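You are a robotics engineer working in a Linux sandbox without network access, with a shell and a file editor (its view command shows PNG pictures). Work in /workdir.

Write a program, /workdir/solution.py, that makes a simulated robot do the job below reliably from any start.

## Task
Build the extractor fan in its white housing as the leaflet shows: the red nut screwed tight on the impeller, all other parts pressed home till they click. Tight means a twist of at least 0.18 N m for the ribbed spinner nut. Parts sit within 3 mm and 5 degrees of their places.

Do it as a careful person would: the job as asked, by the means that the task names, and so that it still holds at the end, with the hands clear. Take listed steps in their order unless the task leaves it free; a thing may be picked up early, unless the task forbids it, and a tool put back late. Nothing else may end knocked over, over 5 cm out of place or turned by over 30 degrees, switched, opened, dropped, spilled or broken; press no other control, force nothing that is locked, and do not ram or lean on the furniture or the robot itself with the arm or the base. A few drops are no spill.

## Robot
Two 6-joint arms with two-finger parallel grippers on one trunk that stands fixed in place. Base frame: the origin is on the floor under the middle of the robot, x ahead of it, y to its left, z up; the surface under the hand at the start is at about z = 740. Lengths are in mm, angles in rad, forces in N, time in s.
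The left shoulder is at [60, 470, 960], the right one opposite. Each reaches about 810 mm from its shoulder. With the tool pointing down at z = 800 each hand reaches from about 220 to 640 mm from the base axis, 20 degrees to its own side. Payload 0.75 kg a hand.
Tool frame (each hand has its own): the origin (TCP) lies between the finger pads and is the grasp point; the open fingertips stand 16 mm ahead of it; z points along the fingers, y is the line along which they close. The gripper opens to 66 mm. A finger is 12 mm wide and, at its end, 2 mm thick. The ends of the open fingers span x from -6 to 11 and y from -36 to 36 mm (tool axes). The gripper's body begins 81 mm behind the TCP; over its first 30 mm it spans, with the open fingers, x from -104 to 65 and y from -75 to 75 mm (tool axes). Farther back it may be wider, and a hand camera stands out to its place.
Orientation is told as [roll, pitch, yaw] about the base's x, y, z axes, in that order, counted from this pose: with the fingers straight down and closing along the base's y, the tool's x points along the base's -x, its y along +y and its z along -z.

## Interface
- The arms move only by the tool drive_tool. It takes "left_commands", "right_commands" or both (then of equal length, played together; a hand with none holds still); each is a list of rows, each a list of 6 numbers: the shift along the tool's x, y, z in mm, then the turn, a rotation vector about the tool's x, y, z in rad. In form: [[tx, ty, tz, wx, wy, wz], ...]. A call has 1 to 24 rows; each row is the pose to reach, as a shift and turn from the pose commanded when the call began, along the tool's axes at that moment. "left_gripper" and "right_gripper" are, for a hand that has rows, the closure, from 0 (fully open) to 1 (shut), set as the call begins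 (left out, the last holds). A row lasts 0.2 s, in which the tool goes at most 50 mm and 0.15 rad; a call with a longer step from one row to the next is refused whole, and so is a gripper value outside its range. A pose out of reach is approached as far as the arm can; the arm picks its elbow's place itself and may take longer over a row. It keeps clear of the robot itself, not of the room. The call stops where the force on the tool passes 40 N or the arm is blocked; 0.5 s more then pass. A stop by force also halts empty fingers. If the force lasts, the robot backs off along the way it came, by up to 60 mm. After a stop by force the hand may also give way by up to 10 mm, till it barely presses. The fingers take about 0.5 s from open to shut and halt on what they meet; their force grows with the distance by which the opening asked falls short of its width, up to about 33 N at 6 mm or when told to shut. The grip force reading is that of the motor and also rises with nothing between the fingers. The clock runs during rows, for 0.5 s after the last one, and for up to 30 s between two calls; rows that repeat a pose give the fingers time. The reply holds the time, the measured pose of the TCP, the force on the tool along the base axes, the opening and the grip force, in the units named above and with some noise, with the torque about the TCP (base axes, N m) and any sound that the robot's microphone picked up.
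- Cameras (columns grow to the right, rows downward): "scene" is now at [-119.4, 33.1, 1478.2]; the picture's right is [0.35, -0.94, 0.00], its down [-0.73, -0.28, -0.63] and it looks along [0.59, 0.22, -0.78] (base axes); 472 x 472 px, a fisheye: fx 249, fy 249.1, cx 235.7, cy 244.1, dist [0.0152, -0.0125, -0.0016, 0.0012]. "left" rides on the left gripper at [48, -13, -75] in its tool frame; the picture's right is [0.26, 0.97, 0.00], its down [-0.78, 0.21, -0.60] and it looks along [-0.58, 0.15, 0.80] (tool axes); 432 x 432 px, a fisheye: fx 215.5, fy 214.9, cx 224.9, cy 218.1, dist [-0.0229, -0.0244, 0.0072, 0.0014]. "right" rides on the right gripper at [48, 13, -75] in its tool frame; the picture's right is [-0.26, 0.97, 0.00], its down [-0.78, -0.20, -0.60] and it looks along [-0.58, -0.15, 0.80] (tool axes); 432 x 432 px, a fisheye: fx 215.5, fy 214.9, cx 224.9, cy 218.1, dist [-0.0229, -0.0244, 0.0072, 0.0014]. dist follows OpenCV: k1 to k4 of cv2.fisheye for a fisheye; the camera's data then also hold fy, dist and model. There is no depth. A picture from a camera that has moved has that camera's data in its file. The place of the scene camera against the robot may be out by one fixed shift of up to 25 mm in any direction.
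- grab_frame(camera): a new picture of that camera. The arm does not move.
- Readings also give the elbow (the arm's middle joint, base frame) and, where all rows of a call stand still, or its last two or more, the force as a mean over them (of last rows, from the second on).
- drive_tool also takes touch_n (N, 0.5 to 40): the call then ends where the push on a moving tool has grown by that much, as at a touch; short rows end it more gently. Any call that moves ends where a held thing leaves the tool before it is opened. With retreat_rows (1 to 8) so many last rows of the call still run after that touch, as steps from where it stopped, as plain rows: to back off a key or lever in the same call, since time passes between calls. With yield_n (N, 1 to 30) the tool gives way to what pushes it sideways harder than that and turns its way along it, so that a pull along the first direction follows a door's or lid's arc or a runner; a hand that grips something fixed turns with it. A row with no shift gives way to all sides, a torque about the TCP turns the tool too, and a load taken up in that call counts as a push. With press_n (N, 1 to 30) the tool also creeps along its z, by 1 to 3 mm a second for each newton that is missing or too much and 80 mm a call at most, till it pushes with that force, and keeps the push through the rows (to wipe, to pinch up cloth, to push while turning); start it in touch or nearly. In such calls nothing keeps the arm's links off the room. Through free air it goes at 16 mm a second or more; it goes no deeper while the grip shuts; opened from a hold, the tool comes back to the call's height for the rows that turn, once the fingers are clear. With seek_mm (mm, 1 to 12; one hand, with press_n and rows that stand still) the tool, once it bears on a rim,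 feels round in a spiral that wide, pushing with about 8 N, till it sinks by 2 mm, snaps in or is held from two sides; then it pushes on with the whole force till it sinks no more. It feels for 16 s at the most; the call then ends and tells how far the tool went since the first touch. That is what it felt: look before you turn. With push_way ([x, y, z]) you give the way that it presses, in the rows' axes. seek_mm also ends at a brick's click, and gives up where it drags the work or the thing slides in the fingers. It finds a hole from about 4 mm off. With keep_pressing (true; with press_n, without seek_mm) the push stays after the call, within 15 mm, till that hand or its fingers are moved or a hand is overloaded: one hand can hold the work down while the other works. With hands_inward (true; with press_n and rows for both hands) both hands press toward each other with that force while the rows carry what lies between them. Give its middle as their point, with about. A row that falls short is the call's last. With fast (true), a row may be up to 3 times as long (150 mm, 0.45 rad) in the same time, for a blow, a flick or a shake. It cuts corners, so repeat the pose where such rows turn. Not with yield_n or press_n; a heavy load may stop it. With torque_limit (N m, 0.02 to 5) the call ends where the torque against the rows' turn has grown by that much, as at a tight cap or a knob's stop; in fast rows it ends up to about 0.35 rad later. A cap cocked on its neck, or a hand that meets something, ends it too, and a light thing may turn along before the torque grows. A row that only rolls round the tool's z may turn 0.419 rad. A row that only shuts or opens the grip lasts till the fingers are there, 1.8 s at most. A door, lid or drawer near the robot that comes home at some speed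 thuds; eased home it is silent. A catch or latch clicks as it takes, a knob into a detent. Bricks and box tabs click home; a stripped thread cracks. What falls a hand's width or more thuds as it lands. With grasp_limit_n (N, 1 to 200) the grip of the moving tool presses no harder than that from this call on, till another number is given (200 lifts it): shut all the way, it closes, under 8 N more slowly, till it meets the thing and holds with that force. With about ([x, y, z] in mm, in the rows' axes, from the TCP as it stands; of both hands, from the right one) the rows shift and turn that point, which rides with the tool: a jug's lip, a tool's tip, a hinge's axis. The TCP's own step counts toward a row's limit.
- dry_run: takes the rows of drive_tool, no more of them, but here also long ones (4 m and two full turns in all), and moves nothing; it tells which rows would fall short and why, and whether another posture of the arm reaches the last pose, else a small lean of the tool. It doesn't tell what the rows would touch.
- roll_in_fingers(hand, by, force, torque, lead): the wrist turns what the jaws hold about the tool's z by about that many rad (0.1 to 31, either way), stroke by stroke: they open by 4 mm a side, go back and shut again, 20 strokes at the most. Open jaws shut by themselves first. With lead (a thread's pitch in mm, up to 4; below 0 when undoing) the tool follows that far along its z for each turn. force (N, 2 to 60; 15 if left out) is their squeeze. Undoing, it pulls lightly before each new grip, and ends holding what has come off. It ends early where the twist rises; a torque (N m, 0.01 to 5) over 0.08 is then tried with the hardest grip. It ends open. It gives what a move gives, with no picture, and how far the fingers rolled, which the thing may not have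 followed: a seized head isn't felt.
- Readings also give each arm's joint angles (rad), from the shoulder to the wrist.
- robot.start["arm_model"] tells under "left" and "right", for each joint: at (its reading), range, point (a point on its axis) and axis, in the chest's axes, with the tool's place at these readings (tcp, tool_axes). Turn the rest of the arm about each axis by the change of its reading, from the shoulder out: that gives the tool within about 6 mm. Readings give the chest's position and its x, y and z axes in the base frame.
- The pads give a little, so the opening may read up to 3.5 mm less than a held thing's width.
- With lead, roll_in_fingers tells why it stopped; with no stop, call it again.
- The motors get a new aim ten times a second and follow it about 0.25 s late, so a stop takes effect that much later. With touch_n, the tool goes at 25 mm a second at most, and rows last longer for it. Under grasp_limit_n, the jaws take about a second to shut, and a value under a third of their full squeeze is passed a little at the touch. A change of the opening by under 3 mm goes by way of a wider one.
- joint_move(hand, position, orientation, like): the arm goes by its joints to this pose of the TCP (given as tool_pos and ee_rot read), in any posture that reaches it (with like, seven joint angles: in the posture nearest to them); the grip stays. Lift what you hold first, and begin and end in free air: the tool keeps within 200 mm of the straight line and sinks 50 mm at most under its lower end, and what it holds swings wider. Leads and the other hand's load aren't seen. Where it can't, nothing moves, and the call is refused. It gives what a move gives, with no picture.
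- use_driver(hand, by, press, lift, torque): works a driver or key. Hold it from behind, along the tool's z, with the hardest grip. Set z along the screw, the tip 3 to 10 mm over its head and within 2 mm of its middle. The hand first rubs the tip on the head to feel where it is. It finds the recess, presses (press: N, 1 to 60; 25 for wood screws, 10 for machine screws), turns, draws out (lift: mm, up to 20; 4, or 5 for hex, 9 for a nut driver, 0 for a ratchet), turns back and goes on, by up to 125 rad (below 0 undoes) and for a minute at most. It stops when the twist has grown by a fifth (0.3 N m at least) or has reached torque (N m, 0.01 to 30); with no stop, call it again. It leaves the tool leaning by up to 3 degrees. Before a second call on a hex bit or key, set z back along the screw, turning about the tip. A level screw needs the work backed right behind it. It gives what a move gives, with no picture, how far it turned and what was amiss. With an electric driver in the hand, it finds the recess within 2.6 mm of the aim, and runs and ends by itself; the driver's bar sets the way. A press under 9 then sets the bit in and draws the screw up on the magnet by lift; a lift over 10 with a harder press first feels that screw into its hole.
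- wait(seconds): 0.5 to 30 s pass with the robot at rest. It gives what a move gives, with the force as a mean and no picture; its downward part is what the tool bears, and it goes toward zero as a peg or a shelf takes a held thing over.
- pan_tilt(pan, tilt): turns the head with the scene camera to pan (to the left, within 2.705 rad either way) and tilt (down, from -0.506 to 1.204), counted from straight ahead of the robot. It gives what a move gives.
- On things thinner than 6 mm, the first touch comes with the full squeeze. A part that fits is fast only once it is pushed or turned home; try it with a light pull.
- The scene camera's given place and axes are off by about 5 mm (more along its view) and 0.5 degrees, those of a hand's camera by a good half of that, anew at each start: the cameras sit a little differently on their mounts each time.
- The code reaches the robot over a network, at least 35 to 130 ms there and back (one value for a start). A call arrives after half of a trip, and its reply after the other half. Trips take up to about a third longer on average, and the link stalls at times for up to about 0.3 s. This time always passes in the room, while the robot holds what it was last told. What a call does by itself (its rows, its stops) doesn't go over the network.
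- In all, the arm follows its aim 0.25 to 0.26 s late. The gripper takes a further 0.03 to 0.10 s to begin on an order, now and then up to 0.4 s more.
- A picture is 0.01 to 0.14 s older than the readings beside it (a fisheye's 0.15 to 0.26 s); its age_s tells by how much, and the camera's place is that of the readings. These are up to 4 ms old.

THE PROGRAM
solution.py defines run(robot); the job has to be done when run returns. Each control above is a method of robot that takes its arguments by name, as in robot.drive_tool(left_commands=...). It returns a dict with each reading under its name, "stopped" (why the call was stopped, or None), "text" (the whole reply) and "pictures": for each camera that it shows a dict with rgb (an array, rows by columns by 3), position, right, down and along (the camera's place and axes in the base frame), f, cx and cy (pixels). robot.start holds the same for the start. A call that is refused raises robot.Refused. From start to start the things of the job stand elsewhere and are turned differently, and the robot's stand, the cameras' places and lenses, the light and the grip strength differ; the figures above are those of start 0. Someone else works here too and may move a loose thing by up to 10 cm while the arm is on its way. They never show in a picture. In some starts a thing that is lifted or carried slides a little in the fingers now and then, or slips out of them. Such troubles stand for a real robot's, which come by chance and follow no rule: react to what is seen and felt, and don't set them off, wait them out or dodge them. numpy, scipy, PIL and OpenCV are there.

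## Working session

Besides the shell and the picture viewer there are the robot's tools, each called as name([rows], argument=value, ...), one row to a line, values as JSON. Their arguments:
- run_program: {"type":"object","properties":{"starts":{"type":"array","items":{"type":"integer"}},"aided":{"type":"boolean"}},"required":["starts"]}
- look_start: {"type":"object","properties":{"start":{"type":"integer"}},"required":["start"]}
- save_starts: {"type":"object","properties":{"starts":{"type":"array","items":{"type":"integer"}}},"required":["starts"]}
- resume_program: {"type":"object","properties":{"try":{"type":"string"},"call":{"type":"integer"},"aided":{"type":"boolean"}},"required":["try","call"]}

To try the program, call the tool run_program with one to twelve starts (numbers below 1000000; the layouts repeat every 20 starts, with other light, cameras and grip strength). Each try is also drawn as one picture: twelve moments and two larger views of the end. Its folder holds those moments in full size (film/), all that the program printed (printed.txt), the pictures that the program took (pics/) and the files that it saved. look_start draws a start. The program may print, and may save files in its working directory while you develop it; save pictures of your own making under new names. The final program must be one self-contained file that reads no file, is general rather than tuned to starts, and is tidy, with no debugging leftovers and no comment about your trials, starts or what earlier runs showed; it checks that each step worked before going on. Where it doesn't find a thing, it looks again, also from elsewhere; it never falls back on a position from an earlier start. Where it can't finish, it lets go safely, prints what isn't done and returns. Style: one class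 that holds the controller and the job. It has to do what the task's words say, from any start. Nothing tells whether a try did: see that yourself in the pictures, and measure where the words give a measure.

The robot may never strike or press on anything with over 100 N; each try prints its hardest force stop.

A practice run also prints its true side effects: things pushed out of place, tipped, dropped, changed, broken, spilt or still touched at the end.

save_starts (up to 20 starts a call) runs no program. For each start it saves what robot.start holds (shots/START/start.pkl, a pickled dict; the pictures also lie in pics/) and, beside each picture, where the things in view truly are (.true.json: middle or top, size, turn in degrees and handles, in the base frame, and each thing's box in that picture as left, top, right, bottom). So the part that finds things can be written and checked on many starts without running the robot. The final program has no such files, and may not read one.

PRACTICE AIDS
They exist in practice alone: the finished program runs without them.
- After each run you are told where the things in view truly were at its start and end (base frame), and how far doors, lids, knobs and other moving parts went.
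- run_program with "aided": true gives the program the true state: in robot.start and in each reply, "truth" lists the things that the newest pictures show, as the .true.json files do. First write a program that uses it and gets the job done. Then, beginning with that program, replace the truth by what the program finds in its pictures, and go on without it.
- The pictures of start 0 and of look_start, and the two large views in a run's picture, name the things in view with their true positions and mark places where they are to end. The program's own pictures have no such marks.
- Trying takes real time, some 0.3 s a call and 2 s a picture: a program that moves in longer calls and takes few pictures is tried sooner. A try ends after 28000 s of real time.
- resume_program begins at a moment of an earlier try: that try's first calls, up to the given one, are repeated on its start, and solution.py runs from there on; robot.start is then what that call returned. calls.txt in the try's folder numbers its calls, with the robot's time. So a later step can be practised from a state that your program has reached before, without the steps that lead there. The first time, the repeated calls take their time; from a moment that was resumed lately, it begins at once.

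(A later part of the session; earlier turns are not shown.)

```bash
cd /workdir && ls && cat dev/e24.py && cat dev/hooks.py && cat mk.sh lg.sh st.sh && wc -l src/*.py
```

```text
bak
dev
lg.sh
mk.sh
pics
runs
shots
solution.py
src
st.sh
start0
v
def experiment(b):
    R,L='right','left'
    def truth(cam=R):
        T=b.robot.grab_frame(camera=cam)['truth']; T=T['things'] if isinstance(T,dict) else T
        return {t['name']:t for t in T}
    nut=b.housing@shift(0,0,9); b.places['nut']=nut
    b.rest(L); b.surround_nut(R,0); b.note('before',_nut(b)); b.bear(R,1.,width=0,grasp_limit_n=7.5); b.set_jaws(R,0,2,grasp_limit_n=200)
    held=inverse(b.tool(R))@nut
    b.lift(R,120,6); b.note('lifted',_nut(b))
    b.move(R,pose(rot_z(np.radians(10)),[400,-90,930.])@inverse(held),8); b.bear(R)
    t=truth(L); t.update(truth()); b.note('truth',t.get('fan motor'),t.get('ribbed spinner nut'),b.tool(R)@held)
    nut=b.tool(R)@held; can=apply(nut,[0,0,-52])
    axes=leaning(bearing(L,can),98); goal=pose(axes,can-axes@[3,0,6])
    b.go(L,goal@shift(z=-70),66,first=False); t=truth(L)
    if 'fan motor' in t:
        m=t['fan motor']; b.note('motor',m,can); goal[:3,3]+=np.r_[m['centre'][:2],m['foot_top_z'][0]+13]*[1,1,1]-can
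    b.move(L,goal,8); b.settle(L,goal,1.5,1.5,.03); b.set_jaws(L,0,5,grasp_limit_n=200); b.note('left',b.arms[L].width)
    b.set_jaws(R,50,3); b.lift(R,45,8)
    t=truth(L); t.update(truth()); n=t['ribbed spinner nut']; b.note('nut',n,_nut(b))
    foot=np.r_[n['centre'][:2],n['foot_top_z'][0]]; axes=leaning(bearing(R,foot)+45,0)
    b.move(R,pose(axes,foot+[0,0,65]),10); b.move(R,pose(axes,foot+[0,0,45]),10)
    p=b.look(R); f=fit([p],MODELS['nut'],pose(None,foot),np.array([5,5,3,.03,.03,1e-6]),(12,8,5,3,2)); b.note('fit',f.share,f.pose[:3,3]-foot)
    if f.share>.4: foot=f.pose[:3,3]
    goal=pose(axes,foot+[0,0,18]); b.move(R,goal,6); b.settle(R,goal,.8,1,.02)
    b.set_jaws(R,0,5,grasp_limit_n=200); b.bear(R); b.note('right',b.arms[R].width)
    b.note('checkpoint','hold')
    arm=b.arms[R]
    for k in range(60):
        b.call('drive_tool',right_commands=[[0,0,0,0,0,np.radians(1 if k<12 else 2)*(k>1)]]*2); 
        t=truth(); y=lambda n:t[n]['yaw'] if n in t else np.nan
        b.note('roll',k,'q6 %.1f'%np.degrees(arm.q[5]),'M %.2f'%b.reply['right_moment'][2],'ML %.2f'%b.reply['left_moment'][2],'n%.0f m%.0f i%.0f D%.0f'%(y('ribbed spinner nut'),y('fan motor'),y('fan impeller'),wrap(y('ribbed spinner nut')-y('fan motor'),360)),arm.width)
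        if b.cracked and k>5: break

import sys as _sys, pickle as _pickle, traceback as _tb, time as _time, base64 as _b64
np.set_printoptions(precision=2,suppress=True,linewidth=220,legacy='1.25')
_LOG=open('log.txt','w'); _PICS=[]
def _fmt(a):
    if isinstance(a,np.ndarray) and a.shape==(4,4): return 'T'+str(np.round(np.r_[a[:3,3],np.degrees(to_twist(a)[3:])],1))
    if isinstance(a,(float,np.floating)): return '%.2f'%a
    return str(a).replace('\n','')
def _state(b): return {k:v for k,v in vars(b).items() if k not in('robot','reply')}
def _note(self,*a):
    if a[0]=='picture':
        p=a[1]; p.index=len(_PICS); _PICS.append(p); p.tools={h:self.tool(h) for h in HANDS}; p.places=dict(self.places); p.held={h:(x.part,x.held) for h,x in self.arms.items()}; a=('picture',p.index,p.hand)
    if a[0]=='checkpoint':
        self.call('wait',seconds=.5); _pickle.dump((self.robot.n,_state(self)),open('ck_%s.pkl'%a[1],'wb'))
    _LOG.write('%.1f c%d '%(self.reply['time'],getattr(self.robot,'n',0))+' '.join(_fmt(x) for x in a)+'\n'); _LOG.flush()
FanBuilder.note=_note
class _Count:
    def __init__(s,r): s._r=r; s.n=0; s.start=r.start; s.Refused=r.Refused; s.replies=[]; s.last=r.start
    def __getattr__(s,k):
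        f=getattr(s._r,k)
        def g(**kw):
            r=f(**kw); s.n+=1
            s.replies.append((k,kw,{a:b for a,b in r.items() if a!='pictures'}))
            if k=='drive_tool':
                for h in HANDS:
                    if h+'_commands' not in kw and norm(np.array(r[h+'_tool_pos'])-s.last[h+'_tool_pos'])>4: _LOG.write('   c%d !! BUMP %s %s\n'%(s.n,h,np.array(r[h+'_tool_pos'])-s.last[h+'_tool_pos']))
            if 'left_tool_pos' in r: s.last=r
            extra=[l for l in r['text'].split('\n') if not any(l.startswith(w) for w in ('left','right','time','chest','head','taken','stops so','waited'))]
            if extra: _LOG.write('   c%d !! %s\n'%(s.n,' | '.join(extra)[:300]))
            if k=='grab_frame' and r.get('truth'):
                T=r['truth']['things'] if isinstance(r['truth'],dict) else r['truth']
                now={(t['name'],*t['centre'],t['yaw'],t['tilt']) for t in T}; new=now-getattr(_Count,'seen',set()); _Count.seen=now|getattr(_Count,'seen',set())
                if new and s.n>8: _LOG.write('   truth '+'; '.join('%s %d %d %d y%d t%d'%((t[0].replace('fan ','').replace(' module','').replace('ribbed spinner ','').replace('grille ',''),)+t[1:]) for t in sorted(new))+'\n')
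            return r
        return g
def _dump(b):
    pics=[{k:(v.astype(np.uint8) if k=='rgb' else None if k=='classes' else v) for k,v in vars(p).items() if not k.startswith('_')} for p in _PICS]
    _pickle.dump(dict(pics=pics,replies=b.robot.replies,state=_state(b)),open('dump.pkl','wb'))
def run(robot):
    b=FanBuilder(_Count(robot))
    if _RESUME:
        _Count.seen={(t['name'],*t['centre'],t['yaw'],t['tilt']) for t in robot.start.get('truth') or []}
        b.robot.n,st=_pickle.loads(_b64.b64decode(_RESUME)); st.pop("sounds",0); b.__dict__.update(st); b.take_reading(robot.start)
    try: experiment(b)
    except Exception: _LOG.write(' '.join('%s:%d'%(f.name,f.lineno) for f in _tb.extract_tb(_sys.exc_info()[2]))+' Error '+repr(_sys.exc_info()[1])+'\n'); print(_tb.format_exc()[-120:])
    _LOG.flush(); _dump(b)
def _nut(b,h='right'):
    T={t['name']:t for t in b.robot.grab_frame(camera=h).get('truth') or []}
    g=lambda n:T[n]['yaw'] if n in T else float('nan')
    n,m,i=g('ribbed spinner nut'),g('fan motor'),g('fan impeller')
    return 'n%.0f m%.0f i%.0f D%.0f z%s'%(n,m,i,(n-m+180)%360-180,T.get('ribbed spinner nut',{}).get('foot_top_z',[0])[0])
#!/bin/bash
# mk.sh experiment [run checkpoint]
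cd /workdir; cat src/[a-y]_*.py dev/hooks.py dev/$1.py > solution.py
if [ -n "$2" ]; then f=$(ls -d runs/$2* | head -1)/ck_$3.pkl; echo "_RESUME='$(base64 -w0 $f)'" >> solution.py; python3 -c "import pickle;print('$f call',pickle.load(open('$f','rb'))[0])"; else echo "_RESUME=None" >> solution.py; fi
python3 -c "import ast;ast.parse(open('solution.py').read())"
#!/bin/bash
grep -v -E "housing (left|right)|picture|calibrated| go |align|watch${2:+|$2}" $(ls -d /workdir/runs/$1* | head -1)/log.txt | cut -d' ' -f2- | tr -s ' ' | cut -c1-190
#!/bin/bash
for d in /workdir/runs/$1*; do echo "$(basename $d): $(grep -E "RESULT|Error|BUMP|stopped in|heard: .*(pop|thud|crack)|Setback" $d/log.txt | grep -v 'torque grew' | sed -E 's/^[0-9.]+ //; s/ RESULT / /; s/ slat//; s/\(the readings.*//; s/; the comm.*//' | tr -s ' ' | cut -c1-200 | tr '\n' ';')"; done
  197 src/a_geometry.py
  275 src/b_vision.py
  217 src/c_models.py
  251 src/d_control.py
  210 src/e_seeing.py
  306 src/f_handling.py
  112 src/g_job.py
  107 src/h_slats.py
   64 src/i_build.py
 1739 total
```

```bash
cd /workdir && cat src/a_geometry.py src/b_vision.py src/c_models.py
```

```text
"""Builds the extractor fan: motor, impeller, nut, three modules, cover, five slats.

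Lengths are in mm, angles in rad unless a name says degrees; poses are 4 x 4 matrices in the base frame.
"""
import re
from contextlib import suppress
from functools import lru_cache
from itertools import product
from types import SimpleNamespace as Record

import cv2
import numpy as np
from scipy.spatial.transform import Rotation

# ---------------------------------------------------------------- geometry


def rotation(vector):
    return cv2.Rodrigues(np.asarray(vector, float))[0]


def rot_x(angle):
    c, s = np.cos(angle), np.sin(angle)
    return np.array([[1, 0, 0], [0, c, -s], [0, s, c]])


def rot_y(angle):
    c, s = np.cos(angle), np.sin(angle)
    return np.array([[c, 0, s], [0, 1, 0], [-s, 0, c]])


def rot_z(angle):
    c, s = np.cos(angle), np.sin(angle)
    return np.array([[c, -s, 0], [s, c, 0], [0, 0, 1]])


def pose(axes=None, place=(0, 0, 0)):
    T = np.eye(4)
    if axes is not None:
        T[:3, :3] = axes
    T[:3, 3] = place
    return T


def shift(x=0., y=0., z=0.):
    return pose(None, (x, y, z))


def inverse(T):
    return pose(T[:3, :3].T, -T[:3, :3].T @ T[:3, 3])


def apply(T, points):
    return np.asarray(points, float) @ T[:3, :3].T + T[:3, 3]


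def from_twist(twist):
    return pose(rotation(twist[3:]), twist[:3])


def to_twist(T):
    return np.r_[T[:3, 3], Rotation.from_matrix(T[:3, :3]).as_rotvec()]


def turned(T, axes, point):
    """Pose T after the rotation `axes` (base frame) about `point`."""
    return pose(axes, point - axes @ point) @ T


def tipped(T, sway, pitch, height=0.):
    """Pose T with its top tipped toward its -x and its -y end dipped (degrees), about a point at `height` in it."""
    return T @ shift(z=height) @ pose(rot_x(np.radians(pitch)) @ rot_y(-np.radians(sway))) @ shift(z=-height)


def between(A, B, part):
    turn = to_twist(inverse(A) @ B)[3:]
    return pose(A[:3, :3] @ rotation(turn * part), A[:3, 3] + (B[:3, 3] - A[:3, 3]) * part)


def yaw_of(T):
    return np.arctan2(T[1, 0] - T[0, 1], T[0, 0] + T[1, 1])


def tilt_of(T):
    return np.arccos(np.clip(T[2, 2], -1, 1))


def wrap(angle, period=2 * np.pi):
    return (angle + period / 2) % period - period / 2


def steps(start, end, longest):
    return np.linspace(start, end, int(abs(end - start) / longest) + 2)[1:]


def norm(vectors):
    return np.linalg.norm(vectors, axis=-1)


def unit(vectors):
    return vectors / np.maximum(norm(vectors), 1e-12)[..., None]


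# ---------------------------------------------------------------- the arms

HANDS = ('left', 'right')
OTHER = {'left': 'right', 'right': 'left'}
SIDE = {'left': 1, 'right': -1}
SHOULDER = {'left': np.array([60., 470, 960]), 'right': np.array([60., -470, 960])}
UPPER_ARM, FOREARM, HAND = np.array([59.55, 0, 300]), 300., 199.74
LOWEST = np.array([-3., -1.8, .25, -3., -1.8, -3.])
HIGHEST = np.array([3., 1.2217, 3.05, 3., 2.19, 3.])
STIFFNESS = np.array([43., 265, 227, 78, 37, 10.4])                  # N m per rad
SAG = np.radians([0, .03, 0, -.2, .1, 0])                            # unread yield per N m of weight
DOWN = np.diag([-1., 1, -1])
FLANGE = rot_y(np.pi / 2)
MOUNT = {'left': pose(rotation([-.5442, -.4187, 1.2644]), [48.2, -12.8, -74.4]),
         'right': pose(rotation([-.4484, -.5826, 1.7598]), [48.2, 12.6, -75.9])}
OPENING = 66.
TIP = np.array([10., 0, 15.5])                                       # lowest corner of a leaning finger


def leaning(heading, lean, sway=0.):
    """Tool axes (degrees): fingers lean toward `heading`, close across it, and sway about it."""
    heading, lean, sway = np.radians([heading, lean, sway])
    return rot_z(heading) @ rot_x(sway) @ rot_y(-lean) @ DOWN


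def chain(hand, q):
    """Tool pose, joint axes and points on them, for waist, shoulder, elbow and three wrist angles."""
    waist = rot_z(q[0])
    upper = waist @ rot_y(q[1])
    fore = upper @ rot_y(q[2] - np.pi / 2)
    rolled = fore @ rot_x(q[3])
    bent = rolled @ rot_y(q[4])
    elbow = SHOULDER[hand] + upper @ UPPER_ARM
    wrist = elbow + FOREARM * fore[:, 0]
    axes = np.array([waist[:, 2], waist[:, 1], waist[:, 1], fore[:, 0], rolled[:, 1], bent[:, 0]])
    points = np.array([SHOULDER[hand]] * 2 + [elbow] + [wrist] * 3)
    return pose(bent @ rot_x(q[5]) @ FLANGE, wrist + HAND * bent[:, 0]), axes, points


def forward(hand, q):
    return chain(hand, q)[0]


def jacobian(hand, q):
    T, axes, points = chain(hand, q)
    return np.vstack([np.cross(axes, T[:3, 3] - points).T, axes.T])


def solve(hand, T, near=None, spare=1e-6):
    """Joint angles for a tool pose, elbow up, the wrist as `near` has it and `spare` mm or more short of full reach."""
    wrist = T[:3, 3] - HAND * T[:3, 2] - SHOULDER[hand]
    upper = norm(UPPER_ARM)
    span = np.clip(norm(wrist), 20, upper + FOREARM - spare)
    rise = np.arctan2(wrist[2], np.hypot(wrist[0], wrist[1]))
    at_shoulder = np.arccos((upper ** 2 + span ** 2 - FOREARM ** 2) / (2 * upper * span))
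    at_wrist = np.arccos((FOREARM ** 2 + span ** 2 - upper ** 2) / (2 * FOREARM * span))
    waist = np.arctan2(wrist[1], wrist[0])
    shoulder = np.arctan2(UPPER_ARM[2], UPPER_ARM[0]) - rise - at_shoulder
    M = (rot_z(waist) @ rot_y(at_wrist - rise)).T @ T[:3, :3] @ FLANGE.T
    q = np.array([waist, shoulder, np.pi / 2 - rise + at_wrist - shoulder,
                  np.arctan2(M[1, 0], -M[2, 0]), np.arccos(np.clip(M[0, 0], -1, 1)), np.arctan2(M[0, 1], M[0, 2])])
    if near is None:
        return q
    options = [near + wrap(option - near) for option in (q, q * [1, 1, 1, 1, -1, 1] + [0, 0, 0, np.pi, 0, np.pi])]
    return min(options, key=lambda option: norm(option - near))


def weight_torque(hand, q):
    """What the arm's own weight puts on each joint, in N m."""
    T, axes, points = chain(hand, q)
    masses = ((1., points[1] + .65 * (points[2] - points[1]), 2), (.9, points[2] + .55 * (points[3] - points[2]), 3),
              (.85, apply(T, [-15, 0, -110]), 6))
    torque = np.zeros(6)
    for mass, centre, joints in masses:
        torque[:joints] += (np.cross(centre - points, [0, 0, -9.81e-3 * mass]) * axes).sum(1)[:joints]
    return torque


def slack(hand, q):
    """Middle and half width of the band in which friction lets a joint's aim lie off its angle."""
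    load = weight_torque(hand, q) / STIFFNESS
    return (-load * [0, .56, .5, .6, 0, 0] - [0, .004, 0, 0, 0, 0],
            abs(load) * [0, .56, 0, 0, 0, 0] + [.003, .002, .006, .004, .006, .002])


def heading_of(tool):
    """The way, in degrees, across which the fingers close."""
    return np.degrees(np.arctan2(-tool[0, 1], tool[1, 1]))


def bearing(hand, place):
    """The way, in degrees, from a shoulder to a place."""
    return np.degrees(np.arctan2(*(place[:3] - SHOULDER[hand])[1::-1]))

# ---------------------------------------------------------------- pictures and outlines


def make_picture(data):
    axes = np.array([data['right'], data['down'], data['along']], float).T
    left, _, right = np.linalg.svd(axes)
    told = pose(left @ right, data['position'])
    return Record(rgb=np.asarray(data['rgb'], np.float32), focal=np.array([data['f'], data.get('fy', data['f'])]),
                  centre=np.array([data['cx'], data['cy']]), dist=np.array(data['dist']), told=told, pose=told,
                  blockers=[], classes=None)


def to_pixels(picture, seen):
    """Fisheye projection of points given in the camera's frame."""
    off_axis = np.maximum(np.hypot(seen[..., 0], seen[..., 1]), 1e-9)
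    angle = np.arctan2(off_axis, seen[..., 2])
    radius = angle * np.polyval(np.r_[picture.dist[::-1], 1], angle ** 2)
    return picture.centre + picture.focal * (radius / off_axis)[..., None] * seen[..., :2]


def project(picture, points):
    return to_pixels(picture, apply(inverse(picture.pose), points))


def rays(picture, pixels):
    flat = (np.asarray(pixels, float) - picture.centre) / picture.focal
    radius = angle = norm(flat)
    for _ in range(8):
        angle = radius / np.polyval(np.r_[picture.dist[::-1], 1], angle ** 2)
    seen = np.concatenate([unit(flat) * np.sin(angle)[..., None], np.cos(angle)[..., None]], -1)
    return seen @ picture.pose[:3, :3].T


def on_level(picture, pixels, height):
    way, eye = rays(picture, pixels), picture.pose[:3, 3]
    return eye + way * ((height - eye[2]) / np.minimum(way[..., 2], -1e-3))[..., None]


def sample(image, pixels):
    pixels = pixels.astype(np.float32)
    return cv2.remap(image, pixels[..., 0], pixels[..., 1], cv2.INTER_LINEAR)


def in_frame(picture, pixels, border=4):
    size = np.array(picture.rgb.shape[1::-1])
    inside = (pixels > border).all(-1) & (pixels < size - 1 - border).all(-1)
    return inside & (norm((pixels - picture.centre) / picture.focal) < 1. - border / picture.focal[0])


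def circle(radius, centre=(0, 0), corners=32):
    angles = np.arange(corners) * 2 * np.pi / corners
    return radius * np.c_[np.cos(angles), np.sin(angles)] + centre


def rectangle(half_x, half_y, centre=(0, 0)):
    return np.array([[1., -1], [1, 1], [-1, 1], [-1, -1]]) * [half_x, half_y] + centre


def solid(*levels):
    """A convex body from stacked (height, polygon) levels, with its faces and edges."""
    corner = np.array([np.c_[polygon, np.full(len(polygon), height)] for height, polygon in levels], float)
    following = np.roll(corner, -1, 1)
    sides = unit(np.cross(following[1:] - corner[:-1], corner[1:] - following[:-1]))
    up = np.tile([0., 0, 1], (1, corner.shape[1], 1))
    normal = np.concatenate([-up, sides, up])
    offset = (normal * np.concatenate([corner[:1], corner[:-1], corner[-1:]])).sum(2)
    face = np.arange(offset.size).reshape(offset.shape)
    return Record(normal=normal.reshape(-1, 3), offset=offset.ravel(), corners=corner.reshape(-1, 3),
                  start=np.concatenate([corner, corner[:-1]]).reshape(-1, 3),
                  end=np.concatenate([following, corner[1:]]).reshape(-1, 3),
                  face_a=np.r_[face[:-1].ravel(), face[1:-1].ravel()],
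                  face_b=np.r_[face[1:].ravel(), np.roll(face[1:-1], 1, 1).ravel()])


def prism(polygon, bottom, top):
    return solid((bottom, polygon), (top, polygon))


def turned_body(*profile):
    return solid(*[(height, circle(radius)) for height, radius in profile])


def silhouette(body, eye):
    """Starts, ends and outward directions of the edges that bound a convex body as seen from `eye`."""
    facing = body.normal @ eye > body.offset
    rim = facing[body.face_a] != facing[body.face_b]
    return body.start[rim], body.end[rim], body.normal[body.face_a[rim]] + body.normal[body.face_b[rim]]


def loop(polygon, height):
    """A level polygon as edges, in the form of `silhouette`."""
    start = np.c_[polygon, np.full(len(polygon), height)]
    end = np.roll(start, -1, 0)
    return start, end, np.cross(end - start, [0, 0, 1])


def hidden(body, eye, points, margin=0.):
    """Which points a convex body, grown by `margin`, hides from `eye`."""
    a = body.normal @ eye - body.offset - margin
    b = points @ body.normal.T - body.offset - margin
    crossing = a / np.where(a == b, 1e-9, a - b)
    enter = np.where((a > 0) & (b <= 0), crossing, 0).max(1)
    leave = np.where((a <= 0) & (b > 0), crossing, 1).min(1)
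    return (enter < leave) & ~((a > 0) & (b > 0)).any(1)


def unblocked(picture, points, blockers=()):
    free = np.ones(len(points), bool)
    for body, T, margin in list(picture.blockers) + list(blockers):
        back = inverse(T)
        free &= ~hidden(body, apply(back, picture.pose[:3, 3]), apply(back, points), margin)
    return free


def edge_points(picture, model, T, blockers=(), spacing=3.):
    """Points along the edges of a model at pose T that the picture should show.

    A model's `edges(eye)` lists (starts, ends, outward directions, colour); the colour is a weighting of red, green
    and blue that falls across the edge going outward, or zero for any change. Its `bodies` hide edges behind them.
    """
    eye = apply(inverse(T), picture.pose[:3, 3])
    found = []
    for start, end, outward, colour in model.edges(eye):
        length = norm(project(picture, apply(T, start)) - project(picture, apply(T, end)))
        run = np.r_[0, np.cumsum(np.minimum(length, 400))]
        at = np.arange(spacing / 2, run[-1], spacing)
        i = np.searchsorted(run, at) - 1
        part = (at - run[i]) / (run[i + 1] - run[i])
        found.append((start[i] + (end - start)[i] * part[:, None], (end - start)[i], outward[i],
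                      np.tile(colour, (len(i), 1))))
    points, along, outward, colour = (np.concatenate(column) for column in zip(*found))
    pixels = project(picture, apply(T, points))
    own = [(body, T, -.3) for body in model.bodies]
    keep = in_frame(picture, pixels) & unblocked(picture, apply(T, points), own + list(blockers))
    points, pixels = points[keep], pixels[keep]
    tangent = unit(project(picture, apply(T, points + .01 * unit(along[keep]))) - pixels)
    normal = tangent[:, ::-1] * [1, -1]
    away = project(picture, apply(T, points + .01 * unit(outward[keep]))) - pixels
    normal *= np.sign((normal * away).sum(1))[:, None]
    return Record(points=points, pixels=pixels, normal=normal, colour=colour[keep].astype(np.float32))


def match_edges(picture, edges, reach):
    """Looks across each edge point for the best step; adds where it lies and how much it counts."""
    offsets = np.arange(-reach - 1, reach + 1.01, .5)
    line = edges.pixels[:, None] + offsets[None, :, None] * edges.normal[:, None]
    aside = (edges.normal[:, ::-1] * [1, -1])[:, None]
    profile = sum(sample(picture.rgb, line + k * aside) for k in (-1, 0, 1)) / 3
    change, offsets = profile[:, :-2] - profile[:, 2:], offsets[1:-1]
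    fall = np.where(edges.colour.any(1)[:, None], (change * edges.colour[:, None]).sum(2), norm(change) / 1.7)
    best = np.argmax((fall * np.exp(-.5 * (offsets / reach) ** 2))[:, 1:-1], 1) + 1
    before, peak, after = (fall[np.arange(len(fall)), best + k] for k in (-1, 0, 1))
    offset = offsets[best] + .5 * np.clip(.5 * (before - after) / np.minimum(before - 2 * peak + after, -1e-6), -1, 1)
    edges.found = edges.pixels + offset[:, None] * edges.normal
    edges.weight = np.clip(peak / 20, 0, 1) * (peak > 4) * (peak >= np.maximum(before, after))
    return edges


def edge_error(picture, edges, T):
    return ((edges.found - project(picture, apply(T, edges.points))) * edges.normal).sum(1)


def fit(pictures, model, T, spread, reaches=(6, 4, 2.5, 2), blockers=(), prior=None):
    """Refines a model's pose on its edges in one or more pictures.

    `spread` is how far the pose may stray from `prior` along and about the model's own axes. Returns the pose, the
    information that the pictures hold on it, and the share and number of edge points that agree.
    """
    prior = T if prior is None else prior
    hold = np.diag(1 / np.maximum(spread, 1e-6) ** 2)
    nudges = [from_twist(twist) for twist in np.eye(6) * 1e-4]
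< truncated lines 369-416 >
...for twist in np.eye(6) * 1e-4], 1)
        pull = slope.T @ (pixels - now).ravel() - hold @ to_twist(inverse(prior) @ T)
        T = T @ from_twist(np.linalg.solve(slope.T @ slope + hold, pull))
    return T


def ramp(values, start, end):
    return np.clip((values - start) / (end - start), 0, 1)


def colour_classes(picture, table_height):
    """How much each pixel looks like each kind of surface, judged against the table's own colour; NaN if unseen."""
    rows, columns = picture.rgb.shape[:2]
    pixels = np.stack(np.meshgrid(np.arange(0, columns, 3), np.arange(0, rows, 3)), -1).reshape(-1, 2)
    places = on_level(picture, pixels, table_height + 10)
    seen = in_frame(picture, pixels) & (rays(picture, pixels)[:, 2] < -.1) & unblocked(picture, places)
    tone = np.log(cv2.GaussianBlur(picture.rgb, (0, 0), .7) + 6)
    table = tone[pixels[:, 1], pixels[:, 0]][seen & (norm(places[:, :2] - [550, 0]) < 520)]
    blueness = table[:, 2] - table[:, 0]
    tone = tone - np.median(table[blueness > np.percentile(blueness, 85) - .12], 0)
    warm, green, light = tone @ np.float32([1, 0, -1]), tone @ np.float32([-1, 2, -1]), tone.mean(2)
    plain = ramp(abs(green), .35, .2)
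    neutral = ramp(warm, .1, .22) * ramp(warm, .7, .5) * plain
    classes = {'table': ramp(warm, .22, .1) * plain * ramp(light, -1.1, -.8), 'dark': ramp(light, -.45, -.9) * plain,
               'grey': neutral * ramp(light, -1.1, -.8), 'white': neutral * ramp(light, .1, .3),
               'warm': ramp(warm, .45, .75) * ramp(green, -.45, -.25), 'green': ramp(green, .25, .7),
               'red': ramp(warm, .45, .75) * ramp(green, -.25, -.5)}
    seen = np.kron(seen.reshape(-1, len(range(0, columns, 3))), np.ones((3, 3)))[:rows, :columns]
    return {name: np.where(seen, image, np.nan).astype(np.float32) for name, image in classes.items()}


def likeness(picture, marks, places, axes):
    """For each place, how well the picture shows the colours of a model's marks there; NaN where it can't tell."""
    score = np.ones(len(places))
    for name, points in marks:
        pixels = project(picture, places[:, None] + points @ axes.T).astype(np.float32)
        values = cv2.remap(picture.classes[name], pixels[..., 0], pixels[..., 1], cv2.INTER_NEAREST,
                           borderValue=np.nan)
        known = np.isfinite(values).sum(1)
        score *= np.where(known > .4 * len(points), np.nansum(values, 1) / np.maximum(known, 1), np.nan)
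    return score


def search(pictures, model, places, yaws, count=3):
    """The likeliest upright poses of a model among these places and yaws, each with its score."""
    scores = np.array([[likeness(picture, model.marks, places, rot_z(yaw)) for picture in pictures] for yaw in yaws])
    scores = np.nansum(scores, 1) / np.maximum(np.isfinite(scores).sum(1), 1)
    found = []
    for _ in range(count):
        turn, at = np.unravel_index(scores.argmax(), scores.shape)
        near = norm(places - places[at]) < 12
        weight = ramp(scores[turn], .85 * scores[turn, at], scores[turn, at] + 1e-6) * near + 1e-9 * near
        found.append((scores[turn, at], pose(rot_z(yaws[turn]), weight @ places / weight.sum())))
        scores[:, norm(places - places[at]) < 25] = 0
    return found


# ---------------------------------------------------------------- the things

TABLE = 740.
PLATE = 65.                                                          # top of the housing above the table
ANY, BRIGHT, DARK = np.zeros(3), np.full(3, 1 / 3), np.full(3, -1 / 3)
WHITE_ON_BLUE, DARK_ON_WHITE, WARM = np.array([1, 0, -.3]), np.array([0, 0, -1.]), np.array([.8, 0, -.8])
RED, GREEN = np.array([.8, -.4, -.4]), np.array([-.5, 1, -.5])
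NOTCHES = np.arange(-2, 3) * 28.                                     # where the slats stand in their stand
SLOTS = np.arange(2, -3, -1) * 19.                                   # and where in the cover
DIP = 2.5                                                            # degrees by which a slat's far end leads
FIRMLY = 7.5                                                         # the push that takes a part down after its click
STROKE = .25                                                         # the nut's way down the shaft in one stroke
TIGHT = .27                                                          # the twist it has to withstand, with a margin
SLATS = tuple(f'{order} slat' for order in ('first', 'second', 'third', 'fourth', 'fifth'))


def finger_bodies(width):
    shape = ((-90, -26, 24, 0, 28), (-45, -30, 30, 0, 27), (16.5, -3, 10, 0, 2.5))
    return [solid(*[(z, rectangle((x1 - x0) / 2, (y1 - y0) / 2, ((x0 + x1) / 2, side * (width + y0 + y1) / 2)))
                    for z, x0, x1, y0, y1 in shape]) for side in (1, -1)]


HAND_BODIES = [prism(rectangle(28, 76), -135, -78), prism(rectangle(22, 38, (44, 0)), -100, -71),
               prism(rectangle(40, 36, (-65, 0)), -135, -81), prism(rectangle(32, 40), -240, -135)]


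def skin(bodies, spacing=10.):
    """Points along the edges of some bodies."""
    return np.unique(np.concatenate([np.linspace(start, end, int(norm(end - start) / spacing) + 2)
                                     for body in bodies for start, end in zip(body.start, body.end)]).round(1), axis=0)


@lru_cache(None)
def hand_skin(width):
    return np.concatenate([skin(finger_bodies(width), 5.), skin(HAND_BODIES)])


def distance(body, T, points):
    """The least distance from points to a convex body at pose T; a little short beside its edges."""
    local = apply(inverse(T), points)
    low, high = body.corners.min(0), body.corners.max(0)
    boxed = np.maximum(low - local, local - high).max(1)
    near = boxed < max(boxed.min(), 0) + 25
    return np.maximum((local[near] @ body.normal.T - body.offset).max(1), boxed[near]).min()


def clearance(points, obstacles):
    """How far points stay from the obstacles and the table, to which they may come a little nearer."""
    return min([points[:, 2].min() - TABLE + 6] + [distance(body, T, points) for body, T in obstacles])


def ring(radius, height, corners=10):
    return np.c_[circle(radius, corners=corners), np.full(corners, height)]


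def grid(xs, ys, height):
    return np.array([[x, y, height] for x in xs for y in ys], float)


def frame(half_x, half_y, height):
    """Corners and middles of the sides of a level rectangle."""
    return np.delete(grid((-half_x, 0, half_x), (-half_y, 0, half_y), height), 4, 0)


def turns(count, period):
    return [pose(rot_z(period * k / count)) for k in range(count)]


def plain_model(body, colour, marks, period, knobs=(), knob_colour=ANY):
    """A convex part of one colour, with `knobs` on it; `period` is the turn after which it looks the same, 0 if round."""
    def edges(eye):
        return [(*silhouette(body, eye), colour)] + [(*silhouette(knob, eye), knob_colour) for knob in knobs]
    return Record(edges=edges, bodies=[body, *knobs], hull=body, marks=marks, period=period,
                  starts=turns(12, period) if period else [np.eye(4)])


def block(half_x, half_y, height):
    """A box with a bevel round its foot."""
    outline = rectangle(half_x, half_y)
    return solid((0, rectangle(half_x - 1.4, half_y - 1.4)), (1.4, outline), (height, outline))


def housing_model():
    sockets = [prism(circle(12.2, (0, 72.2)), 0, 6.7), prism(rectangle(23.45, 11.4, (0, -72.2)), 0, 6.7),
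               prism(rectangle(12.3, 17.35, (-72.1, 0)), 0, 6.9)]
    plate = prism(rectangle(93.1, 93.1), -2.8, 0)

    def edges(eye):
        return ([(*silhouette(socket, eye), DARK_ON_WHITE) for socket in sockets]
                + [(*silhouette(plate, eye), WHITE_ON_BLUE), (*loop(circle(50.4, corners=72), 0), DARK)])
    posts = [prism(rectangle(8, 8, centre), 0, 13) for centre in rectangle(82, 82)]
    return Record(edges=edges, bodies=sockets, hull=prism(rectangle(93.1, 93.1), -PLATE, 0), posts=posts)


def motor_model():
    can = turned_body((0, 21), (29, 21), (30, 20))
    boss = turned_body((30, 9), (36.3, 9), (37, 8.3))
    shaft = turned_body((37, 4), (71, 4), (72, 3))

    def edges(eye):
        band = [(*loop(circle(21.1), height)[:2], np.tile([0, 0, way], (32, 1)), DARK_ON_WHITE)
                for height, way in ((14.9, -1), (22.7, 1))]
        return band + [(*silhouette(can, eye), ANY), (*silhouette(boss, eye), DARK), (*silhouette(shaft, eye), ANY)]
    return Record(edges=edges, bodies=[can, boss, shaft], hull=turned_body((0, 21), (30, 21), (72, 4)), period=0,
                  starts=[np.eye(4)],
                  marks=[('grey', ring(15, 30)), ('dark', ring(7, 34)), ('table', ring(38, 20))])


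def impeller_model():
    hub, neck = turned_body((0, 18), (15.5, 18)), turned_body((15.5, 13.6), (25.3, 13.6), (26, 12.9))
    strip = rectangle(14.7, .5, (32.8, 0))
    blades = [solid(*[(height, strip @ rot_z(angle + lag)[:2, :2].T) for height, lag in ((2.8, -.63), (15.6, 0))])
              for angle in np.arange(7) * 2 * np.pi / 7]

    def edges(eye):
        return ([(*silhouette(body, eye), ANY) for body in blades + [neck]]
                + [(*loop(circle(17.8), 15.3), ANY), (*loop(circle(4.3), 26), DARK)])
    return Record(edges=edges, bodies=blades + [hub, neck], hull=turned_body((0, 48), (16, 48), (26, 14)),
                  period=2 * np.pi / 7, starts=turns(4, 2 * np.pi / 7),
                  marks=[('grey', ring(10, 26)), ('grey', ring(32, 9, 16)), ('table', ring(58, 8))])


def cover_model():
    shell = prism(rectangle(93.1, 93.1), 0, 42)
    teeth = [prism(rectangle(6.5, 3.8, (x, y)), 28, 42) for x in SLOTS[1:] + 9.5 for y in (-60.5, 60.5)]

    def edges(eye):
        start, end, outward = loop(rectangle(56.7, 56.8), 42)
        near = ((start - eye) * outward).sum(1) < 0
        gaps = [loop(rectangle(3, 3.3, (x, y)), 42) for x in SLOTS for y in (-60.5, 60.5)]
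        return [(*silhouette(shell, eye), WHITE_ON_BLUE), (start[near], end[near], -outward[near], BRIGHT),
                (*(np.concatenate([gap[k][::2] for gap in gaps]) for k in range(3)), DARK)]
    return Record(edges=edges, bodies=[], hull=shell, period=np.pi, teeth=teeth, starts=turns(2, np.pi),
                  marks=[('white', np.r_[frame(66, 70, 42), frame(84, 84, 42)]), ('table', frame(116, 116, 30)),
                         ('table', frame(20, 20, 42))])


def end_edges(slat, eye):
    """The short edges in the outline of a slat that lies along y."""
    outline = silhouette(slat, eye)
    return (*(column[abs(outline[0] - outline[1])[:, 1] < 2] for column in outline), ANY)


def slat_model():
    body = solid(*[(height, rectangle(2.5 - bevel, 63.5 - bevel)) for height, bevel in ((0, 1), (1, 0), (19, 0), (20, 1))])

    def edges(eye):
        brim = np.array([[[2.5 * np.sign(eye[0]), y, 19]] for y in (-63, 63)])
        return [(*silhouette(body, eye), ANY), (*brim, np.array([[0, 0, -1.]]), BRIGHT)] + [end_edges(body, eye)] * 2
    return Record(edges=edges, bodies=[body], hull=prism(rectangle(2.5, 63.5), 0, 20), period=np.pi)


@lru_cache(None)
def stand_model(notches):
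    """The stand with slats in the given notches."""
    base = prism(rectangle(70, 50), 0, 10)
    cuts = np.r_[-70, (NOTCHES[:, None] + [-3.3, 3.3]).ravel(), 70].reshape(-1, 2)
    blocks = [prism(rectangle((end - start) / 2, 5, ((start + end) / 2, y)), 10, 17)
              for start, end in cuts for y in (-45, 45)]
    slats = [prism(rectangle(2.5, 63.5, (NOTCHES[k], 0)), 10, 29.5) for k in notches]

    def edges(eye):
        return ([(*silhouette(base, eye), WARM)] + [(*silhouette(block, eye), ANY) for block in blocks]
                + [(*loop(rectangle(2.4, 63.4, (NOTCHES[k], 0)), 29.5), BRIGHT) for k in notches]
                + [end_edges(slat, eye) for slat in slats] * 2)
    return Record(edges=edges, bodies=slats + blocks, hull=prism(rectangle(70, 64), 0, 30), period=np.pi,
                  starts=[shift(x) for x in (0, -28, -14, 14, 28)],
                  marks=[('warm', grid((-66, -42, -14, 14, 42, 66), (-42, 0, 42), 12)),
                         ('table', np.r_[grid((-84, 84), (-40, 0, 40), 12), grid((-42, -14, 14, 42), (-66, 66), 12)])])


HOUSING = housing_model()
MODELS = {
    'motor': motor_model(),
    'impeller': impeller_model(),
    'nut': plain_model(turned_body((0, 11.8), (1.1, 12.9), (10.4, 12.9), (15.8, 7.9)), RED,
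                       [('red', ring(8, 11)), ('table', ring(26, 9))], 0),
    'capacitor': plain_model(turned_body((0, 9), (23.7, 9), (25, 8)), WARM,
                             [('warm', np.r_[ring(4, 4, 4), ring(4, 11, 4)]), ('table', ring(24, 13))], 0),
    'timer': plain_model(block(20, 8, 23), GREEN,
                         [('green', grid((-16, -9, 9, 16), (-4, 4), 20)), ('table', frame(32, 20, 15))], np.pi,
                         [prism(circle(4.45, corners=16), 23, 25.2)], -GREEN),
    'switch': plain_model(block(8.9, 14, 22), DARK,
                          [('dark', grid((-5, 5), (-10, 0, 10), 12)), ('table', frame(21, 26, 12))], np.pi,
                          [prism(circle(2.45, (0, y), 12), 22, 24) for y in (-8, 8)], WARM),
    'cover': cover_model(),
    'stand': stand_model((0, 1, 2, 3, 4)),
    **dict.fromkeys(SLATS, slat_model())}


def convincing(name, found, strictness=1.):
    """Whether a fit shows a thing. Grey blades have faint edges; long straight edges also match when far out."""
    needed = {'impeller': .25, 'cover': .46, 'stand': .44, **dict.fromkeys(SLATS, .38)}.get(name, .33)
    return found.share > needed * strictness and found.count > 10


def job(hand, across, corner, leans, seat, hover, rim, limit, button):
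    """How a part is handled.

    It is `across` wide between the jaws, which take it at one of `leans` with the fingers' lowest corner at `corner`
    (ahead, left, above its foot). It is measured `hover` above its `seat` on the housing, first meets that `rim` above
    it, is pushed with up to `limit` N while held, and after that is pressed at its `button`.
    """
    return Record(hand=hand, across=across, corner=np.array(corner, float), leans=leans, seat=seat, hover=hover,
                  rim=rim, limit=limit, button=button, play=16 if across > 6 else 10)


JOBS = {
    'motor': job('left', 8, (3, 0, 48), (42, 46), (0, 0, -55), 62, 13, 13, (0, 0, 72)),
    'impeller': job('left', 27.2, (3, 0, 18), (42, 46), (0, 0, -17), 50, 35, 5, None),
    'nut': job('right', 26, (4, 0, 2.5), (46, 50), (0, 0, 9), 22, 8, 0, None),
    'capacitor': job('left', 18, (3, 0, 12), (42, 35, 48, 54), (0, 72.2, 0), 20, 7, 13, (0, 0, 25)),
    'timer': job('right', 16, (3, 0, 12), (42, 35, 46, 30, 50, 25, 54, 58, 62), (0, -72.2, 0), 20, 7, 13, (-10, 0, 23)),
    'switch': job('right', 28, (2, 0, 11.5), (42, 35, 46, 30, 50, 25, 54, 58, 62), (-72.1, 0, 0), 20, 7, 13, (0, 0, 22)),
    'cover': job('right', 36.4, (3, -74.9, 30), (40, 35, 45, 30, 25, 50, 55), (0, 0, 0), 30, 13, 8, (0, -74.9, 42)),
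    **{name: job('left', 5, (0, 0, 10), (62, 58, 52, 46, 38, 30, 22), (x, 0, 29), 26, 13, 4, (0, 0, 20))
       for name, x in zip(SLATS, SLOTS)}}
```

resume_program(try="050_start32", call=516, aided=true)

```text
start 32: the program ran to its end; ended at 938 s after 173 calls; force stops 2, the hardest at 42 N; side effects: none; picture: runs/056_start32/film.png
truly, at the start (base frame, mm): fan impeller middle [603.0, 180.0, 753.0], turned -101.0 degrees; fan motor middle [386.0, 78.0, 776.0], turned -100.0 degrees; ribbed spinner nut middle [395.0, -245.0, 748.0], turned -118.0 degrees; capacitor middle [436.0, -382.0, 752.0], turned -112.0 degrees; timer module middle [724.0, -338.0, 752.0], turned -97.0 degrees; switch module middle [684.0, -419.0, 752.0], turned -94.0 degrees; fan cover middle [550.0, -216.0, 761.0], turned -85.0 degrees; grille slat middle [482.0, 368.0, 760.0], turned -111.0 degrees; grille slat middle [508.0, 358.0, 760.0], turned -111.0 degrees; grille slat middle [534.0, 348.0, 760.0], turned -111.0 degrees; grille slat middle [560.0, 338.0, 760.0], turned -111.0 degrees; grille slat middle [586.0, 327.0, 760.0], turned -111.0 degrees; slat stand middle [534.0, 348.0, 748.0], turned -111.0 degrees
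truly, at the end (base frame, mm): fan impeller middle [321.0, -102.0, 785.0], turned -95.0 degrees; fan motor middle [332.0, -108.0, 777.0], turned -123.0 degrees; ribbed spinner nut middle [306.0, -95.0, 798.0], turned -123.0 degrees; capacitor middle [436.0, -382.0, 752.0], turned -112.0 degrees; fan cover middle [552.0, -220.0, 761.0], turned -84.0 degrees; grille slat middle [508.0, 358.0, 760.0], turned -111.0 degrees; grille slat middle [534.0, 348.0, 760.0], turned -111.0 degrees; grille slat middle [560.0, 338.0, 760.0], turned -111.0 degrees; grille slat middle [586.0, 327.0, 760.0], turned -111.0 degrees
```

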